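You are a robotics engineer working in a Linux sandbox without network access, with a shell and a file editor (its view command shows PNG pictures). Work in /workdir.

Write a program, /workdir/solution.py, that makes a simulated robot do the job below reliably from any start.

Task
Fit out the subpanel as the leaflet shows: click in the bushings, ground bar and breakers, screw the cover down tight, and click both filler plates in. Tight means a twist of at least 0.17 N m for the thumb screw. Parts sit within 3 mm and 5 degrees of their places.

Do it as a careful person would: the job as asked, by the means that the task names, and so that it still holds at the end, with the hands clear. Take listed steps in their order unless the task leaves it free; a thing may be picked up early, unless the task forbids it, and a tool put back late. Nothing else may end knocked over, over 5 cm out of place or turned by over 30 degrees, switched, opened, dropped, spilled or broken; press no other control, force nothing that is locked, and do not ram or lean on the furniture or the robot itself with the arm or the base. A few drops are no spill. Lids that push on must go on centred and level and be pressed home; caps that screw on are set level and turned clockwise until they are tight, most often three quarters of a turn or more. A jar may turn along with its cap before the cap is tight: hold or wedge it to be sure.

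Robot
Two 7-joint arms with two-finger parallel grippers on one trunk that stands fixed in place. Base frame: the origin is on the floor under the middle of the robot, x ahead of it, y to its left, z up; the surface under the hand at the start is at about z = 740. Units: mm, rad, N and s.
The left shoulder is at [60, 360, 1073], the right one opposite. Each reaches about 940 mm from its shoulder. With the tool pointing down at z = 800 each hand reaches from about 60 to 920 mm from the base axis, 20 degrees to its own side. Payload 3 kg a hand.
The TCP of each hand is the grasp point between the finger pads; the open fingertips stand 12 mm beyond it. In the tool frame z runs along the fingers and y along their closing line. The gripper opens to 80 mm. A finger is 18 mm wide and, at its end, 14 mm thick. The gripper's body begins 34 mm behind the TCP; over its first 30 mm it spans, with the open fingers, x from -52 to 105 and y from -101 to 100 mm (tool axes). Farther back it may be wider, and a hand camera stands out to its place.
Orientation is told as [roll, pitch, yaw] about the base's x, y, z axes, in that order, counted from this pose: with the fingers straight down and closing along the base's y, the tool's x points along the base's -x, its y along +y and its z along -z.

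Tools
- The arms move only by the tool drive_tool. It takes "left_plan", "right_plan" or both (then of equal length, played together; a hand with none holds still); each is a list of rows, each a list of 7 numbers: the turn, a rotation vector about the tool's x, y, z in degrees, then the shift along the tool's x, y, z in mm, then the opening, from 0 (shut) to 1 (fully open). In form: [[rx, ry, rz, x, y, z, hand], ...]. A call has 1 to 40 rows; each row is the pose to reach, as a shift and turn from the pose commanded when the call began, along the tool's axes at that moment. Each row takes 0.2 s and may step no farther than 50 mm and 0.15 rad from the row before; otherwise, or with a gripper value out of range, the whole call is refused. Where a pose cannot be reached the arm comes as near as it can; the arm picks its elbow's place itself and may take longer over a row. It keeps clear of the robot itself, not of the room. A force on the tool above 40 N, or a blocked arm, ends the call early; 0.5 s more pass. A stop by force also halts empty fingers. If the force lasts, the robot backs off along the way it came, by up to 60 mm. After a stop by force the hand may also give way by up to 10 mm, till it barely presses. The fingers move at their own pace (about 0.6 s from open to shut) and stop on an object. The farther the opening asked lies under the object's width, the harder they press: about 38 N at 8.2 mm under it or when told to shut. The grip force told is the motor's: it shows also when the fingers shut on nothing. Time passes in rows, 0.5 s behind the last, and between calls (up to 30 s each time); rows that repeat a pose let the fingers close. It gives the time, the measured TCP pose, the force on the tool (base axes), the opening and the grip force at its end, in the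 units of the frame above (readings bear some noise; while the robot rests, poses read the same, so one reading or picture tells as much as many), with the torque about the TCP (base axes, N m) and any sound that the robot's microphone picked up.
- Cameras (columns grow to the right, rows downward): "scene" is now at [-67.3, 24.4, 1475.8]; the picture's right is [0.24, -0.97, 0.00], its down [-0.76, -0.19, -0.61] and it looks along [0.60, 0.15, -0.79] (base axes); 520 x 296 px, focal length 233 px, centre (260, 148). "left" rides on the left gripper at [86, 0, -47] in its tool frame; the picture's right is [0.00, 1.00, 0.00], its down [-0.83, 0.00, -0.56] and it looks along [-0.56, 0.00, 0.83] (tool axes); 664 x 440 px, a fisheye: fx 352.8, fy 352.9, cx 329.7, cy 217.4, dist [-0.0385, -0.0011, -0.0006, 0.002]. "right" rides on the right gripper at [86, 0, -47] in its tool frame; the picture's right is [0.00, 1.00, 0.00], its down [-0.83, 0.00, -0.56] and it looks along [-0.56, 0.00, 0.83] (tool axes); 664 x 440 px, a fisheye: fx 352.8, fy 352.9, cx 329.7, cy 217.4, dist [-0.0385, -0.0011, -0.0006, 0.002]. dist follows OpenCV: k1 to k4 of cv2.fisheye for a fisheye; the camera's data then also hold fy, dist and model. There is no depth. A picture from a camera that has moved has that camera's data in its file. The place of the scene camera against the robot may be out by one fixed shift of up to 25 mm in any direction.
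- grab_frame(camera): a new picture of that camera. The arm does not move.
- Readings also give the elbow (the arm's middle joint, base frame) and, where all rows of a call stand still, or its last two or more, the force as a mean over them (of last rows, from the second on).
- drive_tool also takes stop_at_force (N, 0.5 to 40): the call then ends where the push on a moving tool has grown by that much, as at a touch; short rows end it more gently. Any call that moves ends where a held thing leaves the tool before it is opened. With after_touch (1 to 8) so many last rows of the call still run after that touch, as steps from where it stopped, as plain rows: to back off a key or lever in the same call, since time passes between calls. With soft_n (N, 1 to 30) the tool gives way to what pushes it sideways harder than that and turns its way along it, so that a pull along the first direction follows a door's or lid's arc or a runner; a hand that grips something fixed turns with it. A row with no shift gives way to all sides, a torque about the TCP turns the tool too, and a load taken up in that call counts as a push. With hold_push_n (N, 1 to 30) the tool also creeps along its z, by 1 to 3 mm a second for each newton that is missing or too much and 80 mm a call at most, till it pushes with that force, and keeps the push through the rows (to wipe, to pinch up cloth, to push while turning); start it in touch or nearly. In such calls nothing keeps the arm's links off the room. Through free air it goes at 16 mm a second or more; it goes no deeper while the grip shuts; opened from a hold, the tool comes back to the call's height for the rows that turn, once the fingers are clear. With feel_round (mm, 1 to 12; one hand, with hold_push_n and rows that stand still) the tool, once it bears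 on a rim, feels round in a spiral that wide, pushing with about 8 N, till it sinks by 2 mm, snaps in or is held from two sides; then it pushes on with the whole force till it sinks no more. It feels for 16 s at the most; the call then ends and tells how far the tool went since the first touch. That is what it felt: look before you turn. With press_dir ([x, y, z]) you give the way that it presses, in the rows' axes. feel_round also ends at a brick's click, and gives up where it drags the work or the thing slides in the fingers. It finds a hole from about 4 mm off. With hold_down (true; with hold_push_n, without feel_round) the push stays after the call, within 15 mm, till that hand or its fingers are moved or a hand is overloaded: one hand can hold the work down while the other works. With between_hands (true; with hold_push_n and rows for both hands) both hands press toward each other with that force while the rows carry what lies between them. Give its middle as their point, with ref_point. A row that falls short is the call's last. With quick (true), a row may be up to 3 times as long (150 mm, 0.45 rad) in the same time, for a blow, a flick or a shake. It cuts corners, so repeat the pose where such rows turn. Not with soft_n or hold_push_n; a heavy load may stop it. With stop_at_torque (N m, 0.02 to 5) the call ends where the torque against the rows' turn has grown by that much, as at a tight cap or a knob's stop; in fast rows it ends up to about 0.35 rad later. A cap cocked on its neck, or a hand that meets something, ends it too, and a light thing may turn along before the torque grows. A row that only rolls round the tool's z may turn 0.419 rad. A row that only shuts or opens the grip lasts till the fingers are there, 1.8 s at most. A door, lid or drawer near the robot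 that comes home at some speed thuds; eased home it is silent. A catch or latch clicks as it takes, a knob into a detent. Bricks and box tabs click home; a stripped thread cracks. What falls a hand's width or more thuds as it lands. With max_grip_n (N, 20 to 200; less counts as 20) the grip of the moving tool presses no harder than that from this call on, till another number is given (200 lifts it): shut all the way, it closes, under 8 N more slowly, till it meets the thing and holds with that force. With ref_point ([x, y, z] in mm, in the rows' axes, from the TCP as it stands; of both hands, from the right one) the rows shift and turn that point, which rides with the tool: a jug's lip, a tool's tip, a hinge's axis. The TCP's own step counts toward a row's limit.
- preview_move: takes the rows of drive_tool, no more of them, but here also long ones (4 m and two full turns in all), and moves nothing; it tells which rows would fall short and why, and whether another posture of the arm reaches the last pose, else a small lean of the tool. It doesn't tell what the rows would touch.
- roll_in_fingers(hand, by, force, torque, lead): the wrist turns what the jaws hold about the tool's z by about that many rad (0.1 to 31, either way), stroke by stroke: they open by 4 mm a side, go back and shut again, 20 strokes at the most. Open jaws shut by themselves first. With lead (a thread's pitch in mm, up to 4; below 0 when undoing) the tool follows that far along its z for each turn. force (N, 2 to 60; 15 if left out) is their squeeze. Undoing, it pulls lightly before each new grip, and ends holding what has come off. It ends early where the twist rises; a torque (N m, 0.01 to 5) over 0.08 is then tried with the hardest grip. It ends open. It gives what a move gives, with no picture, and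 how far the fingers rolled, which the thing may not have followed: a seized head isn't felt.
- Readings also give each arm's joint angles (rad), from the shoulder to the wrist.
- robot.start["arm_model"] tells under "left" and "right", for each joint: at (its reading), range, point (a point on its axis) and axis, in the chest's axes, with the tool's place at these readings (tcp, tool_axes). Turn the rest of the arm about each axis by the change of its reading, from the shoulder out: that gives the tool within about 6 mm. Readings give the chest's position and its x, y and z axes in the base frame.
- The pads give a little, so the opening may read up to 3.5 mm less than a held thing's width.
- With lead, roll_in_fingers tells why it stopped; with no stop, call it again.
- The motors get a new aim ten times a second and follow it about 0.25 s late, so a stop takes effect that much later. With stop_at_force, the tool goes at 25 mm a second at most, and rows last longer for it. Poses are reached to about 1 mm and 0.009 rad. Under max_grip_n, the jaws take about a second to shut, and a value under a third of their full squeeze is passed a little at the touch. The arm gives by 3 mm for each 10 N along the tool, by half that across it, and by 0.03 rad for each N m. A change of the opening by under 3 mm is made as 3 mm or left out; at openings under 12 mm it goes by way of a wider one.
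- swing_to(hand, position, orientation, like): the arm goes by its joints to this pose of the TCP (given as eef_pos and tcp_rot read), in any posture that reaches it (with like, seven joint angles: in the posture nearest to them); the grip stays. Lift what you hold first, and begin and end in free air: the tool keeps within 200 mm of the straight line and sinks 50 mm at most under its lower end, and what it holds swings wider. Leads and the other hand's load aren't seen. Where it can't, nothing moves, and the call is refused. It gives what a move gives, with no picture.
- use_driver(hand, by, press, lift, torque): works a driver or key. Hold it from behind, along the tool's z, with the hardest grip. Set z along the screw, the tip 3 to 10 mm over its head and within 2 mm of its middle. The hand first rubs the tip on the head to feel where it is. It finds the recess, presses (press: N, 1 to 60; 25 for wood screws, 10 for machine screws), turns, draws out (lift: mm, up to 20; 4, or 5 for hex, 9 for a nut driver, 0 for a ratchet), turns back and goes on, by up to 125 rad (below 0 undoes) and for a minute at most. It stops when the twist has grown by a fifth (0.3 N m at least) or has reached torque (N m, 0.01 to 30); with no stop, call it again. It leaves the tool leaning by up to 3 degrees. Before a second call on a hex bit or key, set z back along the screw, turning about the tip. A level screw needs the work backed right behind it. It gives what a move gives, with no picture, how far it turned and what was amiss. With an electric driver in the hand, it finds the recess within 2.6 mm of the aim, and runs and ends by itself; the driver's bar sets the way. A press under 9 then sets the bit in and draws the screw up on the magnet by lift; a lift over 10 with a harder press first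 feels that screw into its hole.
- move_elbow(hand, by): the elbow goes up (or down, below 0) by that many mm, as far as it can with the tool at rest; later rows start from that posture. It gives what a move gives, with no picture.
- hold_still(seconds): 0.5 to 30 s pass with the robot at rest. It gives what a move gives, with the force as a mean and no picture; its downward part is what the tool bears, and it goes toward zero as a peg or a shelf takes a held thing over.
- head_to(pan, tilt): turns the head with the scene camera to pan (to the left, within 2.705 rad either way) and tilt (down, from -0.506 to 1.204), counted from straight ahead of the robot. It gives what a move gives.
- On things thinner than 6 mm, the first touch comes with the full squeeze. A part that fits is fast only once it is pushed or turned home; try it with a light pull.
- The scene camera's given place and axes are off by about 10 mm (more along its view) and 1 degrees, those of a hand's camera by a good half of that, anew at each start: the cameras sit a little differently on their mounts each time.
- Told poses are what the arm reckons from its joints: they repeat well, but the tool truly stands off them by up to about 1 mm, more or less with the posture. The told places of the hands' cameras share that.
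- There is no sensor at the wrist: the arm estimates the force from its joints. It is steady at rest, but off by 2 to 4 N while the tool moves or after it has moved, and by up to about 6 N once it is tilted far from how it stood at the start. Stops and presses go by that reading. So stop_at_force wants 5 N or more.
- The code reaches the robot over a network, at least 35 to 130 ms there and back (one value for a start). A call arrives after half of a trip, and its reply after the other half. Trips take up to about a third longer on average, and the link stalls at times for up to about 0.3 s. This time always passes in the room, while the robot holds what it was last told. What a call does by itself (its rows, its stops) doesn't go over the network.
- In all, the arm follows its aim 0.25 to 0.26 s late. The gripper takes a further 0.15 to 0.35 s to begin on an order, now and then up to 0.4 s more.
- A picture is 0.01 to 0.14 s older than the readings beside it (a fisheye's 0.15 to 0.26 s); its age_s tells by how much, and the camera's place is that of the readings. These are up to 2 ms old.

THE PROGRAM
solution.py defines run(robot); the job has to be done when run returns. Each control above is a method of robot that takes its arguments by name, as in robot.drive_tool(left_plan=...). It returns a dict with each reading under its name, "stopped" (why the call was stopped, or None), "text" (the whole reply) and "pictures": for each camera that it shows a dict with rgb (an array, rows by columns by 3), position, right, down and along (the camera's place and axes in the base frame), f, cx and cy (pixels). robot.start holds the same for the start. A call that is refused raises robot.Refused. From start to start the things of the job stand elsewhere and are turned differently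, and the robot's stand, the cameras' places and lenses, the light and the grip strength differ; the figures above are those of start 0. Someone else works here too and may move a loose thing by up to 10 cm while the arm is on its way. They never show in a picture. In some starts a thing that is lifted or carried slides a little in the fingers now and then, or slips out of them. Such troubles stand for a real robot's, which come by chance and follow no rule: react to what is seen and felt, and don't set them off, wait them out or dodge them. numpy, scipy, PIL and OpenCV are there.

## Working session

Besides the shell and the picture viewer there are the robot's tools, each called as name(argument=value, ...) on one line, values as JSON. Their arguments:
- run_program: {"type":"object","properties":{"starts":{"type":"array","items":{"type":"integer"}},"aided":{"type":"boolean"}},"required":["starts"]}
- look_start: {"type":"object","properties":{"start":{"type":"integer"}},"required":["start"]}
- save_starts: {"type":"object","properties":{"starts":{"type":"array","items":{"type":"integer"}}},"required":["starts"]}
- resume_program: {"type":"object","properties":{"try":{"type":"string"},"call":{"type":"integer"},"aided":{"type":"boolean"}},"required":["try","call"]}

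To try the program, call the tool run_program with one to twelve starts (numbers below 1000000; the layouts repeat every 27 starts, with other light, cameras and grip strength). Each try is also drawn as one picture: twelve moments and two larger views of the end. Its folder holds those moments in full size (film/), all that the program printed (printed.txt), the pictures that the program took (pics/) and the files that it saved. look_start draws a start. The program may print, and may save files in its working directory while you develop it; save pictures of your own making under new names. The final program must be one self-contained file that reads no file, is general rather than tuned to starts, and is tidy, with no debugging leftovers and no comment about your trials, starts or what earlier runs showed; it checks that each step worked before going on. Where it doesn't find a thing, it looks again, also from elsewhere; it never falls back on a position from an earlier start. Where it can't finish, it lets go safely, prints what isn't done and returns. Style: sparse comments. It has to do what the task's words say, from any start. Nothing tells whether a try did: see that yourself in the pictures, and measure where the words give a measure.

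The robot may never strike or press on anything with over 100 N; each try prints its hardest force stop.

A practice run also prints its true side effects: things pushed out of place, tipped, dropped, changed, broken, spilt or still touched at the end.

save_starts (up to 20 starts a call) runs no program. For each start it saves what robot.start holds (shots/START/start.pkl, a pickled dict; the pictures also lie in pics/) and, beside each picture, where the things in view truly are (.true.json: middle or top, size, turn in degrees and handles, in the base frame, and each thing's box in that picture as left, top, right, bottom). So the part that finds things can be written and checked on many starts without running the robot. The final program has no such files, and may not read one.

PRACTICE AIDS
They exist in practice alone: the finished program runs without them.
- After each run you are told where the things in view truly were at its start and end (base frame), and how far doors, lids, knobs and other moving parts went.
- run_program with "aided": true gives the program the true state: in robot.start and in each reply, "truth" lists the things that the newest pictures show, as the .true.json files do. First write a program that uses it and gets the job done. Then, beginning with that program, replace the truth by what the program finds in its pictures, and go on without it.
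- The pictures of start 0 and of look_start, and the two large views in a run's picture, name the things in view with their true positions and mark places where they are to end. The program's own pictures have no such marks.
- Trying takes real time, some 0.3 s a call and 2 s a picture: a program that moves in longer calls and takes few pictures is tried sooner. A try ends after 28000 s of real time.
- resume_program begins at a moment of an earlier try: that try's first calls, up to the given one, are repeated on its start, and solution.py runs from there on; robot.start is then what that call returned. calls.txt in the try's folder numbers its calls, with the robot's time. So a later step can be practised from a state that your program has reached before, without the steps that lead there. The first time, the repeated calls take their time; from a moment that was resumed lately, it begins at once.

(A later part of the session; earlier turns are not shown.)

```bash
cd /workdir; cat src/b_models.py; ls runs | tail -30
```

```text
# ---------------------------------------------------------------- shapes

class Solid:
    """A convex piece with one look, its bounding planes and points along its edges."""

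    def __init__(self, corners, look, spacing=3.0, facing=None):
        self.corners, self.look, self.facing = np.asarray(corners, float), look, facing
        hull = ConvexHull(self.corners)
        self.faces = self.corners[hull.simplices]
        self.planes = np.unique(hull.equations.round(6), axis=0)
        rows = []
        for f, (simplex, neighbours) in enumerate(zip(hull.simplices, hull.neighbors)):
            for k, g in enumerate(neighbours):
                n, m = hull.equations[f, :3], hull.equations[g, :3]
                if g > f and n @ m < 0.9999:
                    a, b = self.corners[np.delete(simplex, k)]
                    count = max(1, round(np.linalg.norm(b - a) / spacing))
                    rows += [[a + (b - a) * (i + 0.5) / count, unit(b - a), n, m] for i in range(count)]
        self.edges = np.array(rows)

    def depth(self, points):
        """How far outside the points lie (negative inside)."""
        return (points @ self.planes[:, :3].T + self.planes[:, 3]).max(-1)

    def span(self, origin, direction):
        """Where lines enter and leave the solid; a line misses if it leaves first."""
        rate = direction @ self.planes[:, :3].T
        rate = np.where(np.abs(rate) < 1e-9, 1e-9, rate)
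        t = -(origin @ self.planes[:, :3].T + self.planes[:, 3]) / rate
        return np.where(rate < 0, t, -np.inf).max(-1), np.where(rate > 0, t, np.inf).min(-1)

    def skin(self, spacing):
        """The corners, and points about that far apart on the faces."""
        points = []
        for a, b, c in self.faces:
            n = int(2 * max(np.linalg.norm(e) for e in (a - b, b - c, c - a)) / spacing) + 1
            points += [a + (b - a) * i / n + (c - a) * j / n for i in range(n + 1) for j in range(n + 1 - i)]
        points = np.array(points)
        return np.vstack([self.corners, points[np.unique(np.rint(points / spacing), axis=0, return_index=True)[1]]])


def both(size):
    return (-size, size) if np.isscalar(size) else size


def slab(x, y, z, look="dark", **options):
    return Solid(list(itertools.product(both(x), both(y), both(z))), look, **options)


def drum(radius, z, look="dark", x=0.0, sides=24):
    ring = np.arange(sides) * 2 * np.pi / sides
    return Solid([(x + radius * np.cos(a), radius * np.sin(a), h) for a in ring for h in z], look)


def circle(radius, x, y, z, count=12):
    """Points and tangents along a round mark on a top face."""
    return [((x + radius * np.cos(a), y + radius * np.sin(a), z), (-np.sin(a), np.cos(a), 0))
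            for a in np.arange(count) * 2 * np.pi / count]


@dataclasses.dataclass(eq=False)
class Shape:
    name: str
    look: str
    solids: list
    rests: list = ()       # turns that lay it down in other ways than upright
    count: int = 1
    symmetry: int = 1      # like positions in a turn about z
    pinches: list = ()     # where jaws can close on it: middle, closing line and width
    marks: list = ()       # edges of colour on faces that look along z
    flips: list = ()       # turns that keep the outline, but move the badge
    badge: tuple = ()      # points, the way they face, and a measure of their colour
    body: list = ()        # its solids in more detail, beginning with the one that things may fall on

    def __post_init__(self):
        self.corners = np.vstack([s.corners for s in self.solids])
        self.middle = (self.corners.min(0) + self.corners.max(0)) / 2
        self.radius = np.linalg.norm(self.corners - self.middle, axis=1).max()
        self.round, self.body = self.symmetry > 2, self.body or self.solids
        self.alike = np.array([turn(Z, 2 * np.pi * k / self.symmetry) for k in range(self.symmetry)])
        self.marks = np.array(self.marks, float).reshape(-1, 2, 3)
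        self.rests = [self.settled(R @ shift(-self.middle), 0) for R in (np.eye(4), *self.rests)]

    def settled(self, T, z):
        return raised(T, z - apply(T, self.corners)[:, 2].min())

    def depth(self, points):
        return np.min([s.depth(points) for s in self.solids], axis=0)

    def shown(self, T):
        """The solids whose look can be relied on; bare metal mirrors the table, except on top."""
        return [s for s in self.solids if s.look != "mirror" and (s.facing is None or T[2, :3] @ s.facing > 0.6)]

    def skin(self):
        return np.vstack([s.skin(max(5.0, self.radius / 12)) for s in self.solids])


def chroma(colours):
    return 1 - colours.min(-1) / (colours.max(-1) + 12)


def greenness(colours):
    return colours @ [-3, 3, 0] / (colours.sum(-1) + 30)


def coolness(colours):
    return colours @ [-3, 0, 3] / (colours.sum(-1) + 30)


def brightness(colours):
    return colours.mean(-1) / 255


def breaker_shape(name, half, count):
    solids = [slab(half, 38, (0, 41)), slab(half, 21, (41, 53)), slab(half - 2.5, 4.5, (53, 66), "toggle")]
    pinches = [((0, 0, 48), Y, 42)] + [((0, y, 20.5), Z, 41) for y in (-32, 32)]
    pinches += [((0, y, z), X, 2 * half) for y, z in ((0, 40), (0, 25), (-25, 30), (25, 30))]
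    label = np.array([(x * (half - 4), y, 53.3) for x in (-1, 0, 1) for y in (-18, -15, -12, -9)])
    rests = [turn(Y, 90 * DEG), turn(Y, -90 * DEG), turn(X, 90 * DEG), turn(X, -90 * DEG)]
    return Shape(name, "dark", solids, rests, count, pinches=pinches, flips=[turn(Z, np.pi)], badge=(label, Z, chroma))


def bar_shape():
    screws = np.arange(-45, 46, 15)
    solids = [slab(55, 5, (0, 14), "mirror"), *(drum(3.5, (14, 16), "mirror", x, 8) for x in screws),
              slab(55, 5, (13.5, 14), "pale", facing=Z), slab(55, 5, (0, 0.5), "pale", facing=-Z),
              slab(55, (4.5, 5), (0, 14), "pale", facing=Y), slab(55, (-5, -4.5), (0, 14), "pale", facing=-Y)]
    pinches = [((x, 0, 8), line, width) for x in screws for line, width in ((Y, 10), (Z, 16))]
    return Shape("ground bar", "pale", solids, [turn(X, 90 * DEG), turn(X, np.pi)], 1, 2, pinches,
                 marks=[mark for x in screws for mark in circle(3.5, x, 0, 16.01, 8)],
                 flips=[about((0, 0, 7), turn(X, np.pi))],
                 badge=(np.array([(x, 0, 16.01) for x in screws]), None, greenness))


CORNERS = [(-144, 83), (144, -83), (144, 83), (-144, -83)]
KNOCKOUTS = [(x, 71) for x in (-90, -30, 30, 90)]
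SLOTS = np.arange(12) * 19 - 104.5


def box_shape():
    marks = [((x + 9.5, y, 27), Y) for x in SLOTS[[1, 3, 4, 5, 6, 7, 8, 9]] for y in (-52.5, -51, -49.5, -48)]
    marks += [mark for x, y in KNOCKOUTS for mark in circle(11, x, y, 10.5, 16)]
    marks += [mark for x, y in CORNERS for mark in circle(3.5, x, y, 69.01)]
    ears = slab(176, 11, (0, 2.5), "mirror")
    body = [slab(160, 100, (0, 10.5), "plain"), slab(121, 43, (0, 35), "plain"), slab(60, (-84, -66), (0, 24), "plain"), ears,
            slab(116, (-56, -43), (0, 27)), *(slab((x * 156, x * 160), 100, (0, 69)) for x in (-1, 1)),
            *(slab(160, (y * 96, y * 100), (0, 69)) for y in (-1, 1)),
            *(slab((x * 129, x * 160), (y * 68, y * 100), (60, 69)) for x in (-1, 1) for y in (-1, 1))]
    return Shape("box", "grey", [slab(160, 100, (0, 69), "grey", spacing=6), ears], marks=marks, body=body)


def cover_shape():
    slot, handle = slab(114.5, 22, (0, 10), "hole", spacing=9), slab(40, (-51, -37), (10, 38))
    return Shape("cover", "grey", [slab(164, 104, (0, 10), "grey", spacing=6), slot, handle],
                 marks=[mark for x, y in CORNERS for mark in circle(3.5, x, y, 10.01)], flips=[turn(Z, np.pi)],
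                 badge=(np.array([(x, y, 10.01) for x in range(-100, 101, 20) for y in (35, 55, 75)]), Z, brightness),
                 body=[slab(164, 104, (0, 10), "plain"), slot, handle, slab(116, (28, 81), (9, 10), "pale")])


NARROW, WIDE = breaker_shape("breaker", 9, 6), breaker_shape("double breaker", 18.5, 2)
BAR, BOX, COVER = bar_shape(), box_shape(), cover_shape()
BUSHING = Shape("bushing", "pale", [drum(13.7, (6, 23), "pale"), drum(10.5, (0, 6), "pale"), drum(7, (0, 23), "hole")],
                [turn(X, np.pi), turn(X, 90 * DEG)], 4, 24, [((0, 0, 15), X, 27.4)])
SCREW = Shape("thumb screw", "dark", [drum(12, (18, 30)), drum(7, (14, 18), "grey", sides=12),
                                      drum(2.5, (0, 14), "grey", sides=8)],
              [turn(X, np.pi), turn(X, 90 * DEG)], 4, 24, [((0, 0, 24), X, 24)],
              flips=[about((0, 0, 24), turn(Y, np.pi))],
              badge=(np.array([(0, 0, z) for z in (5, 8, 11, 14, 16)]), None, coolness))
FILLER = Shape("filler plate", "dark", [slab(9, 24, (5.5, 7.5)), slab(8.5, 21, (0, 5.5)), slab(2.5, 12, (7.5, 21.5))],
               [turn(Y, 115 * DEG), turn(Y, 85 * DEG), turn(Y, np.pi)], 2, 2,
               [((0, 0, 15), Y, 24), ((0, 0, 15), X, 5), ((0, 0, 5), Y, 48), ((0, 0, 5), X, 18)])
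PARTS = [WIDE, NARROW, BAR, BUSHING, SCREW, FILLER]


class Thing:
    def __init__(self, shape, T, colour=None, share=1.0):
        self.shape, self.T, self.colour, self.share = shape, T, colour, share

    @property
    def middle(self):
        return apply(self.T, self.shape.middle)

    @property
    def name(self):
        return f"{self.colour} {self.shape.name}" if self.colour else self.shape.name

    def depth(self, points):
        return self.shape.depth(apply(inv(self.T), points))

    def spans(self, point):
        """Whether a point lies over or in the box or the cover."""
        return np.all(np.abs(apply(inv(self.T), point)[:2]) < (164, 104))

    def overlaps(self, other, by=3.0):
        if np.linalg.norm(self.middle - other.middle) > self.shape.radius + other.shape.radius:
            return False
        return any(b.depth(apply(a.T, np.vstack([a.shape.skin, a.shape.middle]))).min() < -by
                   for a, b in ((self, other), (other, self)))


# The hand in its tool frame: body, the block behind it, camera, camera stalk and wrist.
HAND = [Solid([(x * half, y * 101, z) for x in (-1, 1) for y in (-1, 1) for half, z in ((21, -34), (27, -60), (27, -110))],
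              "hand"),
        slab((-52, -20), 17, (-82, -44)), slab((78, 110), 16, (-82, -47)),
        Solid([(x, y, z + dz) for x, z in ((26, -94), (80, -70)) for y in (-12, 12) for dz in (-12, 12)], "hand"),
        drum(45, (-170, -100), sides=12)]


@functools.lru_cache(None)
def finger_solids(gap):
    solids = []
    for side in (1, -1):
        for sections in (((12, 9, 14), (-6, 9, 14)), ((-6, 9, 14), (-20, 10.5, 26), (-40, 10.5, 26))):
            solids.append(Solid([(x * half, side * (gap / 2 + y), z) for z, half, thick in sections
                                 for x in (-1, 1) for y in (0, thick)], "finger", 10))
    return solids
028_start90
028_start93
029_start100
029_start83
029_start90
029_start93
030_start12
030_start19
030_start2
030_start9
031_start101
031_start102
031_start103
031_start104
031_start105
031_start106
031_start107
031_start108
032_start109
032_start110
032_start111
032_start112
032_start113
032_start114
032_start115
032_start116
033_start3
033_start8
034_start103
034_start3
```

```bash
cd /workdir; cat src/f_plan.py
```

```text
# ---------------------------------------------------------------- grasps and seats

HOVER = 125.0
PLAY = 9.0
HAND_POINTS = np.vstack([solid.skin(9 if solid is not HAND[-1] else 16) for solid in HAND])
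HAND_CORNERS = np.vstack([solid.corners for solid in HAND[:3]])
BALL_POINTS = unit([p for p in itertools.product((-1, 0, 1), (-1, 0, 1), (-1, 0)) if any(p)])


@functools.lru_cache(None)
def finger_points(gap):
    return np.vstack([solid.skin(4.5) for solid in finger_solids(gap)])


def from_above(tips, x=0.0, y=0.0, flip=0):
    """The tool pointing down on a part and closing along its y, with the fingertips at that height."""
    return shift(x, y, tips + 12) @ turn(Z, flip * np.pi) @ pose(DOWN)


# The grasps that leave room for the fingers at each part's seat, with the width that they hold.
FITTING = {
    NARROW: [(from_above(41.7, 2, flip=flip), 42) for flip in (0, 1)],
    WIDE: [(from_above(41.7, flip=flip), 42) for flip in (0, 1)],
    BUSHING: [(from_above(18), 27.4)],
    BAR: [(from_above(8, x), 10) for x in (0, -8, 8)],
    SCREW: [(from_above(19.5), 24)],
    FILLER: [(from_above(8.3, 2.5, flip=flip), 24) for flip in (0, 1)],
    COVER: [(from_above(21.3, y=-44, flip=flip), 14) for flip in (0, 1)],
}
# The grasps by which a second hand may take a part over.
TAKING = {**FITTING, COVER: [], SCREW: [(from_above(17), 24)], BUSHING: [(from_above(12), 27.4)],
          BAR: [(from_above(4, x), 10) for x in (-15, 15, -30, 30, -42, 42)]}


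@functools.lru_cache(None)
def grasps(shape):
    """Tool poses in the shape's frame, with their widths, their costs, and a number shared by similar ones."""
    pad = np.array(list(itertools.product(np.arange(-8, 9, 2), [0], np.arange(-5, 12, 2))), np.float32)
    offsets = np.array([shift(-x, 0, -z) for x in (-6, -3, 0, 3, 6) for z in (-1, 2, 4, 6, 8, 10, 12.5)])
    rows = [(T, width, 0.1 * k, -1 - k) for k, (T, width) in enumerate(FITTING[shape])]
    ways = itertools.product(shape.pinches, (0,) if shape.round else (0, np.pi), np.arange(0, 360, 7.5) * DEG)
    for kind, ((centre, line, width), flip, angle) in enumerate(ways):
        across = np.roll(line, 1)
        poses = pose(np.c_[np.cross(line, across), line, across], centre) @ turn(Z, flip) @ turn(Y, angle) @ offsets
        touch = np.array([shape.depth(apply(poses, pad + side * (width / 2 - 0.5) * Y)) < 0 for side in (1, -1)])
        for T, sides in zip(poses, touch.transpose(1, 0, 2)):
            if sides.sum(1).min() >= 6 and sides.sum() >= 20:
                contact = np.vstack([pad[side] for side in sides]).mean(0)
                lever = (apply(inv(T), shape.middle) - contact) * (1, 0, 1)
                cost = 40 / sides.sum() + 0.02 * np.linalg.norm(lever) + 0.03 * np.linalg.norm(contact - 3 * Z)
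                rows.append((T, width, cost, kind))
    return [np.array(column) for column in zip(*rows)]


@dataclasses.dataclass(eq=False)
class Seat:
    name: str           # of the part that goes there
    shape: Shape
    place: str
    home: np.ndarray    # the part's pose there, in the box's frame
    ways: list = (np.eye(4),)   # poses in which it may be brought in, from home
    thing: Thing = None
    done: bool = False
    tries: int = 0      # at making the thing in it fast


def seats():
    """The leaflet's steps, as groups of seats that may be filled in any order."""
    spins = [turn(Z, a * DEG) for a in (90, -90, 80, -80, 100, -100)]
    bushings = [Seat(BUSHING.name, BUSHING, f"hole {k + 1}", shift(x, y, 4.5), spins) for k, (x, y) in enumerate(KNOCKOUTS)]
    bar = Seat(BAR.name, BAR, "its clips", shift(0, -75, 11), list(shift(0, -1, 0) @ turn(X, -12 * DEG) @ BAR.alike))
    breakers = [Seat(f"{colour} {shape.name}", shape, f"slot {slots[0] + 1}", shift(SLOTS[list(slots)].mean(), 0, 26))
                for colour, shape, slots in BREAKERS]
    cover = Seat(COVER.name, COVER, "the box", shift(0, 0, 61))
    screws = [Seat(SCREW.name, SCREW, f"corner {k + 1}", shift(x, y, 58), list(shift(0, 0, 4) @ SCREW.alike))
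              for k, (x, y) in enumerate(CORNERS)]
    fillers = [Seat(FILLER.name, FILLER, f"slot {k + 1}", shift(SLOTS[k], 0, 65.5)) for k in (10, 11)]
    return [bushings, *([seat] for seat in (bar, *breakers, cover)), screws, *([seat] for seat in fillers)]


# ---------------------------------------------------------------- planning

@dataclasses.dataclass(eq=False)
class Stop:
    """A tool pose for an arm, with the pose and posture from which it is approached, and the thing in hand."""
    arm: object
    T: np.ndarray
    before: np.ndarray
    q: np.ndarray
    cost: float
    hold: np.ndarray = None     # the thing's pose in the tool's frame
    width: float = 0.0
    opening: float = 0.0        # of the fingers, when clear of the thing
    seat: Seat = None
    end: np.ndarray = None      # of a push


def awkwardness(poses):
    return 1.2 * np.arccos((-poses[..., 2, 2]).clip(-1, 1)) ** 2


def in_chunks(order, size, most):
    return [order[k:k + size] for k in range(0, min(len(order), most), size)]


def hands_apart(A, gap_a, B, gap_b):
    """How much two hands have to spare beyond a safe distance."""
    spare = np.inf
    for (T, gap), (U, other_gap) in (((A, gap_a), (B, gap_b)), ((B, gap_b), (A, gap_a))):
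        fingers, body = (apply(inv(U) @ T, points) for points in (finger_points(gap), HAND_POINTS))
        for points, solids, safe in ((fingers, finger_solids(other_gap), 2.5), (fingers, HAND, 6), (body, HAND, 8)):
            spare = min(spare, min(solid.depth(points).min() for solid in solids) - safe)
    return spare


def arms_apart(arm, q, other, other_q):
    """The gap between two arms, for postures of the first."""
    def balls(kinematics, postures):
        centres, radii = kinematics.balls(postures)
        hand = apply(kinematics.forward(postures)[0], [(0, -65, -70), (0, 65, -70), (85, 0, -65), (0, 0, -15)])
        return np.concatenate([centres, hand], axis=1), np.r_[radii, 55, 55, 30, 35]
    (a, ra), (b, rb) = balls(arm.kinematics, q), balls(other.kinematics, np.atleast_2d(other_q))
    gaps = np.linalg.norm(a[:, :, None] - b[:, None], axis=3) - ra[:, None] - rb
    return gaps[:, :-4].min((1, 2)), gaps.min((1, 2))


def planar(places, spins):
    T = np.tile(np.eye(4), (len(places), 1, 1))
    T[:, :2, :2] = np.moveaxis([[spins.real, -spins.imag], [spins.imag, spins.real]], 2, 0)
    T[:, :2, 3] = np.c_[places.real, places.imag]
    return T


class Field:
    """How far each cell of a grid lies outside a region, and which way leads out."""

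    def __init__(self, grid, mask):
        self.grid = grid
        self.distance = (ndimage.distance_transform_edt(~mask) - ndimage.distance_transform_edt(mask)) * grid.cell
        self.normal = flat(unit(np.dstack(np.gradient(ndimage.gaussian_filter(self.distance, 1.0)))))

    def deepest(self, places):
        """For each row of places: the least distance, the way out from there, and its column."""
        points = np.stack([places.real, places.imag], axis=-1)
        distances = self.grid.read(self.distance, points)
        k = np.arange(len(places)), distances.argmin(1)
        return distances[k], self.grid.read(self.normal, points[k]), k


class Slide:
    """How a thing slides on the table when fingertips push it slowly, also along a wall."""

    def __init__(self, own, height, walls, centre):
        self.own, self.walls, self.centre = Field(own.grid, own.heights > height), walls, centre
        self.outline = flat(own.grid.points(0)[(own.heights > 0) & ~grow(own.heights > 0, -1)])[::3] - centre

    def follow(self, tips, ways, friction, support):
        """Yields the thing's places and turns, and whether it is not jammed, for each 8 mm of the strokes."""
        place, spin = np.full(len(ways), self.centre), np.ones(len(ways), complex)
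        inertia = (support * np.abs(self.outline).max()) ** 2

        def give(lever, normal, depth, drag):
            force = normal * (1 + 1j * drag)
            torque = (lever.conj() * force).imag / inertia
            amount = np.clip(depth, 0, 4) / np.maximum(((force + 1j * lever * torque) * normal.conj()).real, 0.5)
            return place + amount * force, spin * np.exp(1j * amount * torque)

        for length in itertools.count(2, 2):
            points = tips + length * ways[:, None]
            for _ in range(2):
                distance, normal, k = self.own.deepest((points - place[:, None]) / spin[:, None] + self.centre)
                lever, normal = points[k] - place, -normal * spin
                stick = (ways - 1j * lever * (lever.conj() * ways).imag / (inertia + np.abs(lever) ** 2)) * normal.conj()
                place, spin = give(lever, normal, -distance, np.clip(stick.imag / np.maximum(stick.real, 1e-6), -friction, friction))
                levers = spin[:, None] * self.outline
                gap, normal, k = self.walls.deepest(place[:, None] + levers)
                place, spin = give(levers[k], normal, -gap, 0)
            if length % 8 == 0:
                yield place, spin, np.minimum(distance, gap) > -2.5


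class Planner:
    """Finds grasps, places and ways for one thing among all the others."""

    def __init__(self, scene, arms, thing=None, without=(), banned=(), margin=1.0):
        self.scene, self.arms, self.thing, self.banned, self.margin = scene, arms, thing, banned, margin
        self.others = [t for t in scene.things if t is not thing and t not in without]
        self.wide = scene.fixed.on(COARSE).with_things(self.others).widened(22)
        self.random = np.random.default_rng(len(banned))

    def reliefs(self):
        relief = self.scene.fixed.on(FINE).with_things(self.others)
        return relief.widened(2 * self.margin), relief.widened(4 * self.margin), relief.widened(9)

    def crowding(self, poses, opening, own=None):
        """A cost for each tool pose that grows as the hand nears other things; infinite where it would touch."""
        tight, safe, roomy = self.reliefs
        cost, left = np.full(len(poses), np.inf), np.arange(len(poses))
        fingers = finger_points(round(opening))
        checks = [(safe, HAND_CORNERS, 3), (tight, fingers[::7], 1.8), (safe, HAND_POINTS[::9], 3),
                  (tight, fingers, 1.8), (safe, HAND_POINTS, 3)]
        if own:
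            checks[2:2] = [(own, finger_points(max(0, round(opening - 4))), 0.2), (own, fingers, 0.2), (own, HAND_POINTS, 3)]
        for relief, points, least in checks:
            left = left[relief.under(poses[left], points) > least * self.margin]
        cost[left] = (np.clip(3 - roomy.under(poses[left], fingers[::2]), 0, 4) * 0.1
                      + np.clip(12 - roomy.under(poses[left], HAND_POINTS[::2]), 0, 12) * 0.06)
        return cost

    def arm_room(self, arm, q):
        centres, radii = arm.kinematics.balls(q)
        room = self.wide.clearance((centres[:, :, None] + radii[:, None, None] * BALL_POINTS).reshape(len(q), -1, 3))
        from_base = np.linalg.norm((centres[:, 3:] - arm.kinematics.points[0])[..., :2], axis=2).min(1) - 170
        from_other = np.linalg.norm((centres - arm.kinematics.points[0] * (1, -1, 1))[..., :2], axis=2) - radii - 170
        return np.min([room, from_base, from_other.min(1), centres[:, 3:, 0].min(1) - 110], axis=0)

    def reach(self, arm, poses, before=None):
        """Postures from which these tool poses are approached, and their costs; infinite if there is none."""
        before = raised(poses, HOVER) if before is None else before
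        kinematics, cost = arm.kinematics, np.full(len(poses), np.inf)
        q, ok = kinematics.solve(poses)
        for side, T in self.banned:
            if side == arm.side and len(poses):
                ok &= (np.linalg.norm((poses - T)[:, :3, 3], axis=1) > 25) | (np.linalg.norm(rotvec(inv(T) @ poses), axis=1) > 0.3)
        if ok.any():
            low = q[ok]
            q[ok], fine = kinematics.refine(before[ok], low)
            spare = np.minimum(*(np.minimum(p - kinematics.low, kinematics.high - p).min(1) for p in (low, q[ok])))
            fine &= (self.arm_room(arm, low) > 5) & (np.abs(q[ok] - low).max(1) < 0.9)
            cost[ok] = np.where(fine, 3 * np.clip(0.45 - spare, 0, 1) + np.abs(low[:, 2]) * 0.3
                                + 2 * np.clip(0.3 - np.abs(np.sin(low[:, 5])), 0, 1) + 3 * np.clip(low[:, 3] - 2.6, 0, 1), np.inf)
        return q, cost

    def hazards(self):
        """How bad it is to drop a thing over each place: it may fall into the box, or bounce off the table."""
        box = Relief(TABLE).with_things([self.scene.box]).heights > 5
        cluttered = Relief(TABLE).with_things(self.others).heights > 0
        beyond = ~self.scene.open | (TABLE.points(0)[..., 0] < 230)
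        return 0.04 + sum(cv2.GaussianBlur(np.float32(weight * mask), (0, 0), spread, borderType=cv2.BORDER_REPLICATE)
                          for weight, mask, spread in ((1, grow(box, 12), 10), (1.5, beyond, 40), (0.15, cluttered, 15)))

    def way(self, arm, goal):
        """A clear way from the arm's posture to another, as the postures to swing through, or None.
        A load is carried over bare table where that can be done."""
        kinematics, other = arm.kinematics, next(a for a in self.arms if a is not arm)
        points = [HAND_CORNERS, HAND_POINTS[::8], finger_points(round(arm.gap))[::12]]
        points = np.vstack(points + ([apply(arm.hold, arm.thing.shape.skin)] if arm.thing else []))

        def room(q):
            return np.min([self.wide.clearance(apply(kinematics.forward(q)[0], points)), self.arm_room(arm, q),
                           arms_apart(arm, q, other, other.q)[1] - 10], axis=0)

        def moved(q, way):
            return kinematics.refine(shift(way) @ kinematics.forward(q[None])[0], q[None], 12)[0][0]

        def lifted(q, height):
            return moved(q, (-0.3 * height * (kinematics.forward(q[None])[0][0, 0, 3] > 650), 0, height))

        def postures(vias):
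            return np.vstack([np.linspace(a, b, int(np.abs(b - a).max() / 0.04) + 4)
                              for a, b in itertools.pairwise([arm.q, *vias, goal])])

        def risk(vias):
            return TABLE.read(self.hazards, kinematics.forward(postures(vias))[0][:, :3, 3]).sum()

        def split(a, b):
            p = kinematics.forward(np.linspace(a, b, 13))[0][:, :3, 3]
            bent = np.linalg.norm(p - np.linspace(p[0], p[-1], 13), axis=1).max()
            if bent < 110 and p[:, 2].min() > min(p[0, 2], p[-1, 2]) - 25:
                return [b]
            return split(a, (a + b) / 2) + split((a + b) / 2, b)

        least = min(15, room(np.array([arm.q, goal])).min() - 4)
        middle = (arm.q + goal) / 2
        options = itertools.chain(
            [[]], ([lifted(middle, h)] for h in (50, 120)),
            ([lifted(arm.q, h), lifted(goal, h)] for h in (60, 130, 220)),
            ([lifted(arm.q, 100), lifted(middle + self.random.normal(0, 0.3, 7), 150), lifted(goal, 100)] for _ in range(40)))
< truncated lines 283-440 >
...n(1) > 230)]
            poses = poses[np.isfinite(self.crowding(poses, opening))]
            for T, q, cost in zip(poses, *self.reach(arm, poses)):
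                if np.isfinite(cost):
                    beneath = np.linalg.norm((T - arm.T)[:2, 3]) < 1
                    return Stop(arm, T, arm.T if beneath else raised(T, HOVER), q, cost, arm.hold, arm.width, opening)

    def above(self, poses, rolling=False):
        """The best arm and way of bringing a tool to one of these poses, or None."""
        stops = [Stop(arm, T, raised(T, HOVER), q, cost + 0.3 * np.abs(q - arm.q).sum() + rolling * abs(q[6] + 0.8))
                 for arm in self.arms for T, q, cost in zip(poses, *self.reach(arm, poses)) if np.isfinite(cost)]
        return min(stops, key=lambda stop: stop.cost, default=None)

    def takes(self, hold, width):
        """Grasps by which the other hand can take the thing over, each with a cost."""
        shape, giver, found = self.thing.shape, inv(hold), []
        for (T, w), S in itertools.product(TAKING[shape], shape.alike[::max(1, shape.symmetry // 12)]):
            if (S @ T)[:3, 2] @ giver[:3, 2] > 0.35:
                continue
            spare = np.inf
            for back, opened in ((0, False), (0, True), (12, True), (30, True), (60, True)):
                off, more = shift(0, 0, -back), opened * (PLAY + 3)
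                spare = min(spare, hands_apart(giver, round(width), S @ T @ off, round(w + more)))
                if spare > 0 and opened:
                    spare = min(spare, hands_apart(giver @ off, round(width + more), S @ T, round(w)))
                if spare <= 0:
                    break
            if spare > 0:
                found.append((2 / (1 + spare) + 0.02 * abs(T[0, 3]), S @ T, w))
        return sorted(found, key=lambda take: take[0])

    def to_hand(self, arm, hold, width):
        """Where both hands meet to pass the thing over: the giver's stop and the taker's."""
        other = next(a for a in self.arms if a is not arm)
        for _, take, taken_width in self.takes(hold, width)[:4]:
            poses = np.tile(np.eye(4), (6000, 1, 1))
            poses[:, :3, :3] = Rotation.random(len(poses), rng=self.random).as_matrix()
            poses = poses @ shift(-self.thing.shape.middle)
            poses[:, :3, 3] += self.random.uniform((380, -100, 930), (520, 100, 1000), (len(poses), 3))
            tools = poses @ inv(hold), poses @ take
            cost = -sum(T[:, :3, 2] @ unit((0.25, -0.7 * a.sign, -0.65)) for T, a in zip(tools, (arm, other)))
            for some in in_chunks(np.argsort(cost), 150, 900):
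                back = [T[some] @ shift(0, 0, -110) for T in tools]
                (q, strain), (other_q, other_strain) = (
                    self.reach(a, T[some], B) for a, T, B in zip((arm, other), tools, back))
                total = cost[some] + strain + other_strain
                for n in np.argsort(total)[:np.isfinite(total).sum()]:
                    give, grab = (T[some[n]] for T in tools)
                    there = [a.kinematics.refine(T[None], p[n:n + 1])[0] for a, T, p in ((arm, give, q), (other, grab, other_q))]
                    room = min(self.wide.clearance(apply(T, HAND_POINTS)) for T in (give, grab))
                    if room > 50 and min(arms_apart(arm, there[0], other, there[1])[0],
                                         arms_apart(other, there[1], arm, there[0])[0]) > 10:
                        return (Stop(arm, give, back[0][n], there[0][0], total[n], hold, width, width + PLAY + 3),
                                Stop(other, grab, back[1][n], other_q[n], total[n], inv(take), taken_width,
                                     taken_width + PLAY + 3))

    def turning(self, picks):
        """The picks after which the thing can be stood upright, the best first."""
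        rated = [(pick.cost + rests[0][0], k) for k, pick in enumerate(picks[:400] if self.thing.shape is not SCREW else ())
                 for rests in [self.rests_for(pick.hold, pick.width, True)] if rests]
        return [picks[k] for _, k in sorted(rated)]

    def passing(self, picks):
        """The picks after which the other hand can take the thing over, the best first."""
        if self.thing.shape in (NARROW, WIDE) and abs(self.thing.T[2, 1]) < 0.7 and self.thing.T[2, 2] > -0.7:
            return []
        rated = []
        for k, pick in enumerate(picks[:60]):
            rated += [(pick.cost + take[0], k) for take in self.takes(pick.hold, pick.width)[:1]]
            if len(rated) >= 8:
                break
        return [picks[k] for _, k in sorted(rated)]

    def onward(self, arm, hold, width, seats, passed=False):
        """What to do next with the held thing, as one stop or as the two stops of a pass."""
        def promising(T):
            picks = self.picks(T)
            return (any(pick.T[2, 2] > -0.95 for pick in self.turning(picks)[:3]) or self.passing(picks)
                    or self.direct(T, seats))

        pick = Stop(arm, None, None, None, 0, hold, width)
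        return (self.to_seat(arm, hold, width, seats)
                or self.turning([pick]) and self.to_table(arm, hold, width, True, lambda T: self.direct(T, seats))
                or not passed and self.passing([pick]) and self.to_hand(arm, hold, width)
                or self.to_table(arm, hold, width, wanted=promising) or self.to_table(arm, hold, width))

    def first_pick(self, seats):
        """The pick that takes the thing farthest on its way into a seat, or None."""
        picks = self.picks(self.thing.T)
        for pick in self.turning(picks)[:4]:
            if self.to_table(pick.arm, pick.hold, pick.width, True, lambda T: self.direct(T, seats)):
                return pick
        for pick in self.passing(picks)[:3]:
            if self.to_hand(pick.arm, pick.hold, pick.width):
                return pick
        return self.moving(picks)

    def moving(self, picks):
        """The best of the picks for just putting the thing elsewhere."""
        rated = [(pick.cost + rests[0][0], k) for k, pick in enumerate(picks[:100])
                 for rests in [self.rests_for(pick.hold, pick.width, False)] if rests]
        return next((picks[k] for _, k in sorted(rated)[:5] if self.to_table(picks[k].arm, picks[k].hold, picks[k].width)), None)

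    # ------------------------------------------------------------ pushing

    def handy_places(self):
        """A sample of the places and turns near the thing's own from which a hand could take it."""
        thing, count = self.thing, 60000
        poses, index, _ = self.grips(thing.T)
        widths, own = grasps(thing.shape)[1][index], self.own_relief(thing.T)
        fine = [k for k in self.random.permutation(len(poses))[:1500] if own.clearance(apply(poses[k], HAND_CORNERS)) > 5
                and own.clearance(apply(poses[k], finger_points(round(widths[k] + PLAY)))) > 0.2]
        k = self.random.choice(fine, count) if fine else np.zeros(0, int)
        places = flat(thing.middle) + self.random.uniform(-170, 170, (len(k), 2)) @ (1, 1j)
        spins = np.exp(2j * np.pi * self.random.random(len(k)))
        moves = planar(places, spins) @ shift(*-thing.middle[:2], 0)
        poses = moves @ poses[k]
        good = self.reliefs[1].clearance(apply(moves @ thing.T, thing.shape.corners[::3]) * (1, 1, 0) + TABLE_Z * Z) > -1
        good &= np.any([arm.kinematics.may_reach(poses) for arm in self.arms], axis=0)
        for width in np.unique(widths):
            some = np.flatnonzero(good & (widths[k] == width))
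            good[some] = np.isfinite(self.crowding(poses[some], width + PLAY))
        good = np.flatnonzero(good)
        good = good[np.argsort(np.abs(places[good] - flat(thing.middle)))][:1500]
        good = good[np.any([np.isfinite(self.reach(arm, poses[good])[1]) for arm in self.arms], axis=0)]
        return places[good], spins[good]

    def strokes(self, own, gap, height, count=400):
        """Random tool poses that have a fingertip right beside a relief, with the ways to push it from there."""
        field, tips = Field(own.grid, own.heights > height), finger_points(gap)[finger_points(gap)[:, 2] > 11]
        beside = self.random.choice(own.grid.points(0)[(field.distance > 3) & (field.distance < 26)], 15000)
        angles = self.random.normal(0, (10, 20, 360), (len(beside), 3))
        drawn, kept = np.c_[beside[:, :2], angles], np.zeros((0, 5))

        def poses_of(rows):
            poses = np.tile(np.eye(4), (len(rows), 1, 1))
            poses[:, :3, :3] = Rotation.from_euler("xyz", rows[:, 2:], degrees=True).as_matrix() @ DOWN
            points = apply(poses, tips)
            poses[:, :3, 3] = np.insert(rows[:, :2], 2, TABLE_Z + height, axis=1) - points[range(len(rows)), points[..., 2].argmin(1)]
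            return poses, *field.deepest(flat(apply(poses, tips)))[:2]

        for _ in range(3):
            poses, distance, _ = poses_of(drawn)
            good = (distance > 2.5) & (distance < 9) & np.any([arm.kinematics.may_reach(poses) for arm in self.arms], axis=0)
            good[good] = np.isfinite(self.crowding(poses[good], gap, own))
            kept = np.vstack([kept, drawn[good]])
            if not 0 < len(kept) < count:
                break
            drawn = self.random.choice(kept, 4000) + self.random.normal(0, (8, 8, 4, 5, 8), (4000, 5))
        if not len(kept):
            return np.zeros((0, 4, 4)), np.zeros(0)
        poses, _, normal = poses_of(self.random.choice(kept, count))
        return poses, -normal * np.exp(1j * self.random.uniform(-1.2, 1.2, count))

    def best_stroke(self, options):
        """The first of the strokes, each a cost, two tool poses and an opening, that an arm can make."""
        for some in in_chunks(sorted(options, key=lambda option: option[0]), 150, 1500):
            costs, starts, ends, gaps = (np.array(column) for column in zip(*some))
            found = []
            for arm in self.arms:
                q, strain = self.reach(arm, starts)
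                there, fine = arm.kinematics.refine(ends, q)
                total = np.where(fine & (self.arm_room(arm, there) > 5), costs + strain, np.inf)
                k = total.argmin()
                found.append(Stop(arm, starts[k], raised(starts[k], HOVER), q[k], total[k], opening=gaps[k], end=ends[k]))
            best = min(found, key=lambda stop: stop.cost)
            if np.isfinite(best.cost):
                return best

    def push(self):
        """A stroke of the fingertips that brings the thing nearer to where a hand can take it, or None."""
        thing, centre = self.thing, flat(self.thing.middle)
        places, spins = self.handy_places()
        if len(places) < 12:
            return None

        def where(place, spin):
            spin = 0.8 * thing.shape.radius * spin ** thing.shape.symmetry / thing.shape.symmetry * (not thing.shape.round)
            return np.stack([place.real, place.imag, spin.real, spin.imag], axis=-1)

        handy = KDTree(where(places, spins))
        now = handy.query(where(centre, np.complex128(1)), 10)[0].mean()
        own = Relief(Grid(thing.middle - thing.shape.radius - 30, thing.middle + thing.shape.radius + 30, 1)).with_things([thing])
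        walls = Field(FINE, self.scene.fixed.on(FINE).with_things([self.scene.box]).heights > 0)
        rest = Field(FINE, Relief(FINE).with_things([t for t in self.others if t in self.scene.loose]).heights > 0)
        options = []
        for gap, height in itertools.product((0, 24, 80), (3, 10.5) if thing.shape is not SCREW else (3,)):
            if height > own.heights.max() - 5:
                continue
            slide = Slide(own, height, walls, centre)
            least = min(2, rest.deepest(slide.outline[None] + centre)[0][0] - 1)
            poses, ways = self.strokes(own, gap, height)
            tips = apply(poses, finger_points(gap)[finger_points(gap)[:, 2] > -12])
            tips = np.where(tips[..., 2] < TABLE_Z + own.heights.max(), flat(tips), 0)
            going = np.ones(len(poses), bool)
            models = [slide.follow(tips, ways, *model) for model in ((0.15, 0.6), (0.8, 1.0))]
            for length, outcomes in zip(range(8, 97, 8), zip(*models)):
                ends = planar(ways * length, np.ones(len(ways))) @ poses
                going[going] = np.isfinite(self.crowding(ends[going], gap))
                for place, spin, free in outcomes:
                    going &= free & (rest.deepest(place[:, None] + spin[:, None] * slide.outline)[0] > least)
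                cost = np.max([handy.query(where(place, spin), 10)[0].mean(1) for place, spin, _ in outcomes], axis=0)
                options += [(cost[k] / 3 + 0.005 * length + awkwardness(poses[k]), poses[k], ends[k], gap)
                            for k in np.flatnonzero(going & (cost < now - 3))]
        return self.best_stroke(options)

    def blockers(self, works):
        """The loose things that have to go before something works with the thing."""
        def works_without(things):
            return works(Planner(self.scene, self.arms, self.thing, things, self.banned, self.margin))

        def distance(other):
            return other.depth(apply(self.thing.T, self.thing.shape.corners)).min()

        near = sorted((t for t in self.scene.loose if t is not self.thing and distance(t) < 130), key=distance)
        if not near or not works_without(near):
            return []
        for other in near[::-1]:
            if len(near) > 1 and works_without([t for t in near if t is not other]):
                near.remove(other)
        return near


def choose(scene, arms, seats, banned=(), margin=1.0):
    """The thing to handle next for these seats, its pick or push, and the thing it is to make room for, if any."""
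    planners = [Planner(scene, arms, t, (), banned, margin) for t in scene.loose if t.name == seats[0].name]
    direct = [(pick, p.thing) for p in planners for pick in [p.direct(p.thing.T, seats)] if pick]
    if direct:
        pick, thing = min(direct, key=lambda option: option[0].cost)
        return thing, pick, None
    for planner in planners:
        pick = planner.first_pick(seats)
        if pick:
            return planner.thing, pick, None
    queue, seen = [(p, p.thing) for p in planners], [p.thing for p in planners]
    for planner, goal in queue:
        for works in (lambda p: p.picks(p.thing.T), Planner.push):
            push = works is Planner.push and planner.push()
            if push:
                return planner.thing, push, None
            for thing in planner.blockers(works) if len(seen) < 12 else ():
                if thing not in seen:
                    other = Planner(scene, arms, thing, (), banned, margin)
                    pick = other.moving(other.picks(thing.T))
                    if pick:
                        return thing, pick, goal
                    queue.append((other, goal))
                    seen.append(thing)
```

```bash
cd /workdir; cat /tmp/f.py; for r in runs/03[12]_start*; do echo $r $(grep -c 'heard.*pop' $r/full.txt) $(tail -1 $r/full.txt | cut -c1-100); done; grep -h heard runs/03[12]_start*/full.txt | sed 's/\[[0-9]*\]//; s/\[.*//' | sort | uniq -c | sort -rn | head -20
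```

```text
import glob,re,sys,collections
out=collections.defaultdict(list)
for r in sorted(glob.glob(sys.argv[1])):
    cur=None
    for l in open(r+'/full.txt'):
        if l.startswith('=='): name=' '.join(l.split()[5:]); cur=None
        if l.startswith('  install'): cur=[r.split('start')[1],l.split()[1][0],' '.join(l.split()[-2:])]; out[name.split()[-1] if 'double' not in name else 'wide'].append(cur)
        if l.startswith(('  pick','  push')) : cur=None
        if cur is None: continue
        m=re.search(r'\] (feel|round) ([-\d.]+) \[ *([-\d.]+) +([-\d.]+)',l)
        if m: cur.append(f'{m[1][0]}{float(m[2]):.1f}({float(m[3]):.1f},{float(m[4]):.1f})')
        if 'heard' in l: cur.append(l.split('heard:')[1].strip().replace('snap','S').replace('pop','POP').replace(', ','+'))
        if 'press False' in l and cur[-1]!='x': cur.append('x')
for k,v in out.items():
    odd=[c for c in v if any(x.startswith(('r','x')) or 'POP' in x for x in c[3:]) or sum(x.startswith('f') for x in c[3:])>1]
    print(k,len(v),'odd',len(odd))
    if k in sys.argv[2:]:
        for c in odd: print('   ',' '.join(c))
        print('   plain:',' '.join(c[3] for c in v if c not in odd and len(c)>3)[:900])
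runs/031_start101 1 END call 1151 t 2727.9 wall 2222
runs/031_start102 1 END call 1181 t 2634.1 wall 2123
runs/031_start103 4 END call 1313 t 2938.2 wall 2386
runs/031_start104 0 == call 1588 t=2713 wall=2247 cover
runs/031_start105 0 == call 791 t=1429 wall=1331 thumb screw
runs/031_start106 0 END call 1007 t 1613.3 wall 1663
runs/031_start107 0 END call 1395 t 3167.3 wall 2596
runs/031_start108 0 == call 191 t=330 wall=423 bushing
runs/032_start109 0 END call 1099 t 2582.1 wall 2077 MB 654
runs/032_start110 0 == call 232 t=430 wall=523 ground bar
runs/032_start111 0 END call 1020 t 2383.1 wall 1926 MB 516
runs/032_start112 0 END call 1322 t 2943.3 wall 2291 MB 637
runs/032_start113 0 END call 999 t 2372.5 wall 1917 MB 506
runs/032_start114 0 END call 1071 t 2558.9 wall 2071 MB 645
runs/032_start115 1 END call 1355 t 2993.8 wall 2350 MB 558
runs/032_start116 0 END call 1061 t 2478.0 wall 2001 MB 640
    203        drive_tool heard: snap 
     10        swing_to heard: thud 
      4        drive_tool heard: pop 
      2        drive_tool heard: thud 
      2        drive_tool heard: snap, pop 
      1        drive_tool heard: snap, snap 
      1        drive_tool heard: pop, snap 
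```

```bash
cd /workdir; python /tmp/f.py 'runs/03[12]_start*' wide breaker plate; python /tmp/f.py 'runs/02[5-9]_start*' wide breaker plate
```

```text
bushing 65 odd 22
bar 14 odd 1
wide 27 odd 5
    102 r slot 3 f4.6(-0.4,-0.0) POP+S r0.6(-1.0,-0.1) S x
    107 r slot 3 f5.5(-0.5,-0.7) r5.4(-1.5,-0.6) r5.5(-2.2,-0.1) S
    109 r slot 3 f5.7(0.2,-0.1) r1.6(1.1,-1.9) S
    113 l slot 1 f5.9(0.7,0.2) r1.5(0.3,-1.0) S
    116 r slot 1 f5.9(-0.2,-0.2) r1.4(-1.4,-0.4) S
   plain: f0.9(0.5,-0.3) f1.2(1.3,-0.1) f1.3(0.9,0.2) f1.4(-0.6,-0.7) f1.2(-0.7,-0.3) f0.8(0.5,-0.2) f1.1(0.3,-0.2) f1.4(0.1,0.3) f1.5(0.6,0.5) thud [309.7 229.6 951.9] f1.3(-0.1,-0.8) f1.4(0.7,-0.8) f1.4(0.0,-0.0) f1.4(0.4,0.3) f1.0(0.5,0.0) f1.2(0.1,0.5) f1.3(0.2,0.1) f1.4(0.6,0.1) f1.5(0.9,0.4) f1.2(0.8,-0.5) f1.2(0.4,-0.3) f1.2(0.2,-0.2)
breaker 82 odd 18
    101 l slot 5 f3.1(0.4,-0.6) r1.6(-0.8,-0.4) S
    101 r slot 7 f3.3(0.8,-0.7) POP r1.7(-0.7,-1.2) S+S x
    103 l slot 9 f5.1(0.4,0.7) r1.4(-0.8,-1.0) S+POP S POP S x
    103 r slot 10 f7.1(-0.1,0.4) r1.4(-0.6,-0.4) S
    104 r slot 6 f4.0(0.2,-0.2) r3.6(-0.3,-1.0) r3.5(0.2,-0.9) S
    107 r slot 5 f11.7(0.1,0.7) r5.5(-0.5,-0.6) r5.3(-1.1,0.0) S
    107 l slot 6 f5.2(0.7,0.4) r5.0(-0.2,0.2) r4.9(-0.5,0.7) S
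    107 r slot 7 f4.2(0.2,-0.6) r1.5(0.1,-1.0) S
    107 r slot 8 f14.9(0.9,0.0) r6.2(-0.2,-0.9) r6.3(-1.0,-0.4) S
    109 r slot 6 f3.5(1.1,-0.3) r1.5(-0.7,-1.1) S
    109 l slot 7 f6.0(1.2,-0.1) r1.5(0.2,-1.7) S
    109 r slot 9 f4.7(0.8,-0.3) r1.3(0.7,0.1) S
    111 l slot 10 f5.6(1.1,0.2) S r0.4(-0.3,-0.5)
    112 r slot 10 f5.0(0.8,0.0) r5.0(1.0,0.5) r5.2(0.3,1.3) S
    115 r slot 5 f3.4(1.3,-0.2) r1.2(0.2,-2.3) S
    115 l slot 8 f6.6(1.8,0.6) r1.4(1.4,0.2) S
    116 r slot 5 f5.9(0.8,-0.3) r0.9(-0.1,-0.1) S
    116 r slot 6 f5.9(-0.0,-0.5) r1.6(-0.9,0.3) S
   plain: f1.7(1.3,-0.0) f1.1(0.4,-0.1) f1.4(0.8,0.0) f1.2(0.7,-0.5) f1.3(0.4,-0.3) f1.0(0.4,0.1) f1.1(1.0,0.3) f1.4(-0.3,0.6) f1.6(-0.3,0.2) f1.6(0.5,-0.3) f1.1(0.9,-0.2) f1.2(0.4,0.1) f1.1(0.9,0.6) f1.1(0.4,0.5) thud [355.  -32.  960.4] f1.0(0.4,-0.2) f1.1(0.8,0.2) f1.2(0.8,-0.2) thud [361.   91.1 922. ] f0.4(0.7,-0.7) f1.4(0.4,-0.1) f1.4(1.1,0.3) f1.6(1.1,0.5) f1.3(0.6,0.1) f1.5(1.2,0.3) f1.3(0.6,0.2) f1.7(1.1,-0.0) thud [456.4 129.5 963.8] thud [499.5 186.9 947.5] f1.1(0.4,-0.7) f1.6(0.4,-0.8) f1.3(1.0,-0.4) f1.3(0.5,-0.2) f1.1(0.9,-0.4) f1.4(0.5,0.3) f1.3(0.3,-0.1) f1.3(1.0,0.2) f1.5(0.9,0.3) f1.3(1.1,0.2) f1.3(1.9,0.1) f1.3(1.3,0.3) f1.4(1.3,0.2) f1.2(1.3,0.0) f1.1(0.9,0.1) f1.1(0.6,0.2) f1.2(0.5,0.1) f1.1(0.6,-0.3) f1.2(1.0,0.2) f0.7(0.9,0.0) f1.2(0.6,0.1) f1.3(1.1,0.2) f1.2(1.1,0.4) f1.5(1.2,0.7) f2.7(0.6,-0.3) f1.2(0.8,0.1) f1.3(0.9,-0.0) f3.0(0.9,-0.2) f1.1(1.5,-0.0) f1.0(1.6,0.2) f1.1(1
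cover 12 odd 10
screw 44 odd 21
plate 23 odd 13
    102 r slot 12 f4.8(-0.3,0.1) S r-0.3(-1.0,-0.7)
    103 r slot 11 f4.3(-0.4,-0.0) S+POP r-0.8(-1.9,-1.4) x POP x
    103 r slot 12 f5.7(0.1,-0.4) r1.0(-1.5,-1.5) x f5.5(0.7,0.4) r0.6(-1.4,-1.4) S
    107 r slot 11 f5.1(-0.0,-0.3) r0.6(-0.5,-2.2) S
    107 r slot 12 f4.6(0.2,-0.7) r1.0(-0.3,-1.9) S
    109 l slot 12 f4.3(0.2,-0.4) r0.5(0.5,-0.1) S
    113 r slot 11 f4.5(0.3,-0.3) r0.7(1.9,-1.3) S
    113 r slot 12 f7.2(-0.5,-0.4) r0.7(1.4,-1.2) S
    114 r slot 11 f5.1(0.3,0.4) r0.8(0.9,-1.6) S
    114 r slot 12 f4.6(-0.1,0.1) r0.7(1.3,-1.6) S
    115 l slot 11 POP S f1.2(1.1,-0.5) S x
    116 r slot 11 f4.3(0.0,0.0) r0.8(1.5,-1.3) S
    116 r slot 12 f4.5(0.4,0.3) r0.6(1.7,-0.9) S
   plain: f0.7(0.7,0.2) f0.5(0.4,0.5) f1.9(-0.2,-0.5) thud [ 447.6 -166.   927.2] f0.6(0.7,0.1) f0.5(0.3,0.4) f0.8(0.1,0.5) f0.3(0.1,0.4) f0.4(0.4,0.6) f0.5(1.1,-0.0)Traceback (most recent call last):
  File "/tmp/f.py", line 5, in <module>
    for l in open(r+'/full.txt'):
             ~~~~^^^^^^^^^^^^^^^
FileNotFoundError: [Errno 2] No such file or directory: 'runs/025_start70/full.txt'
```

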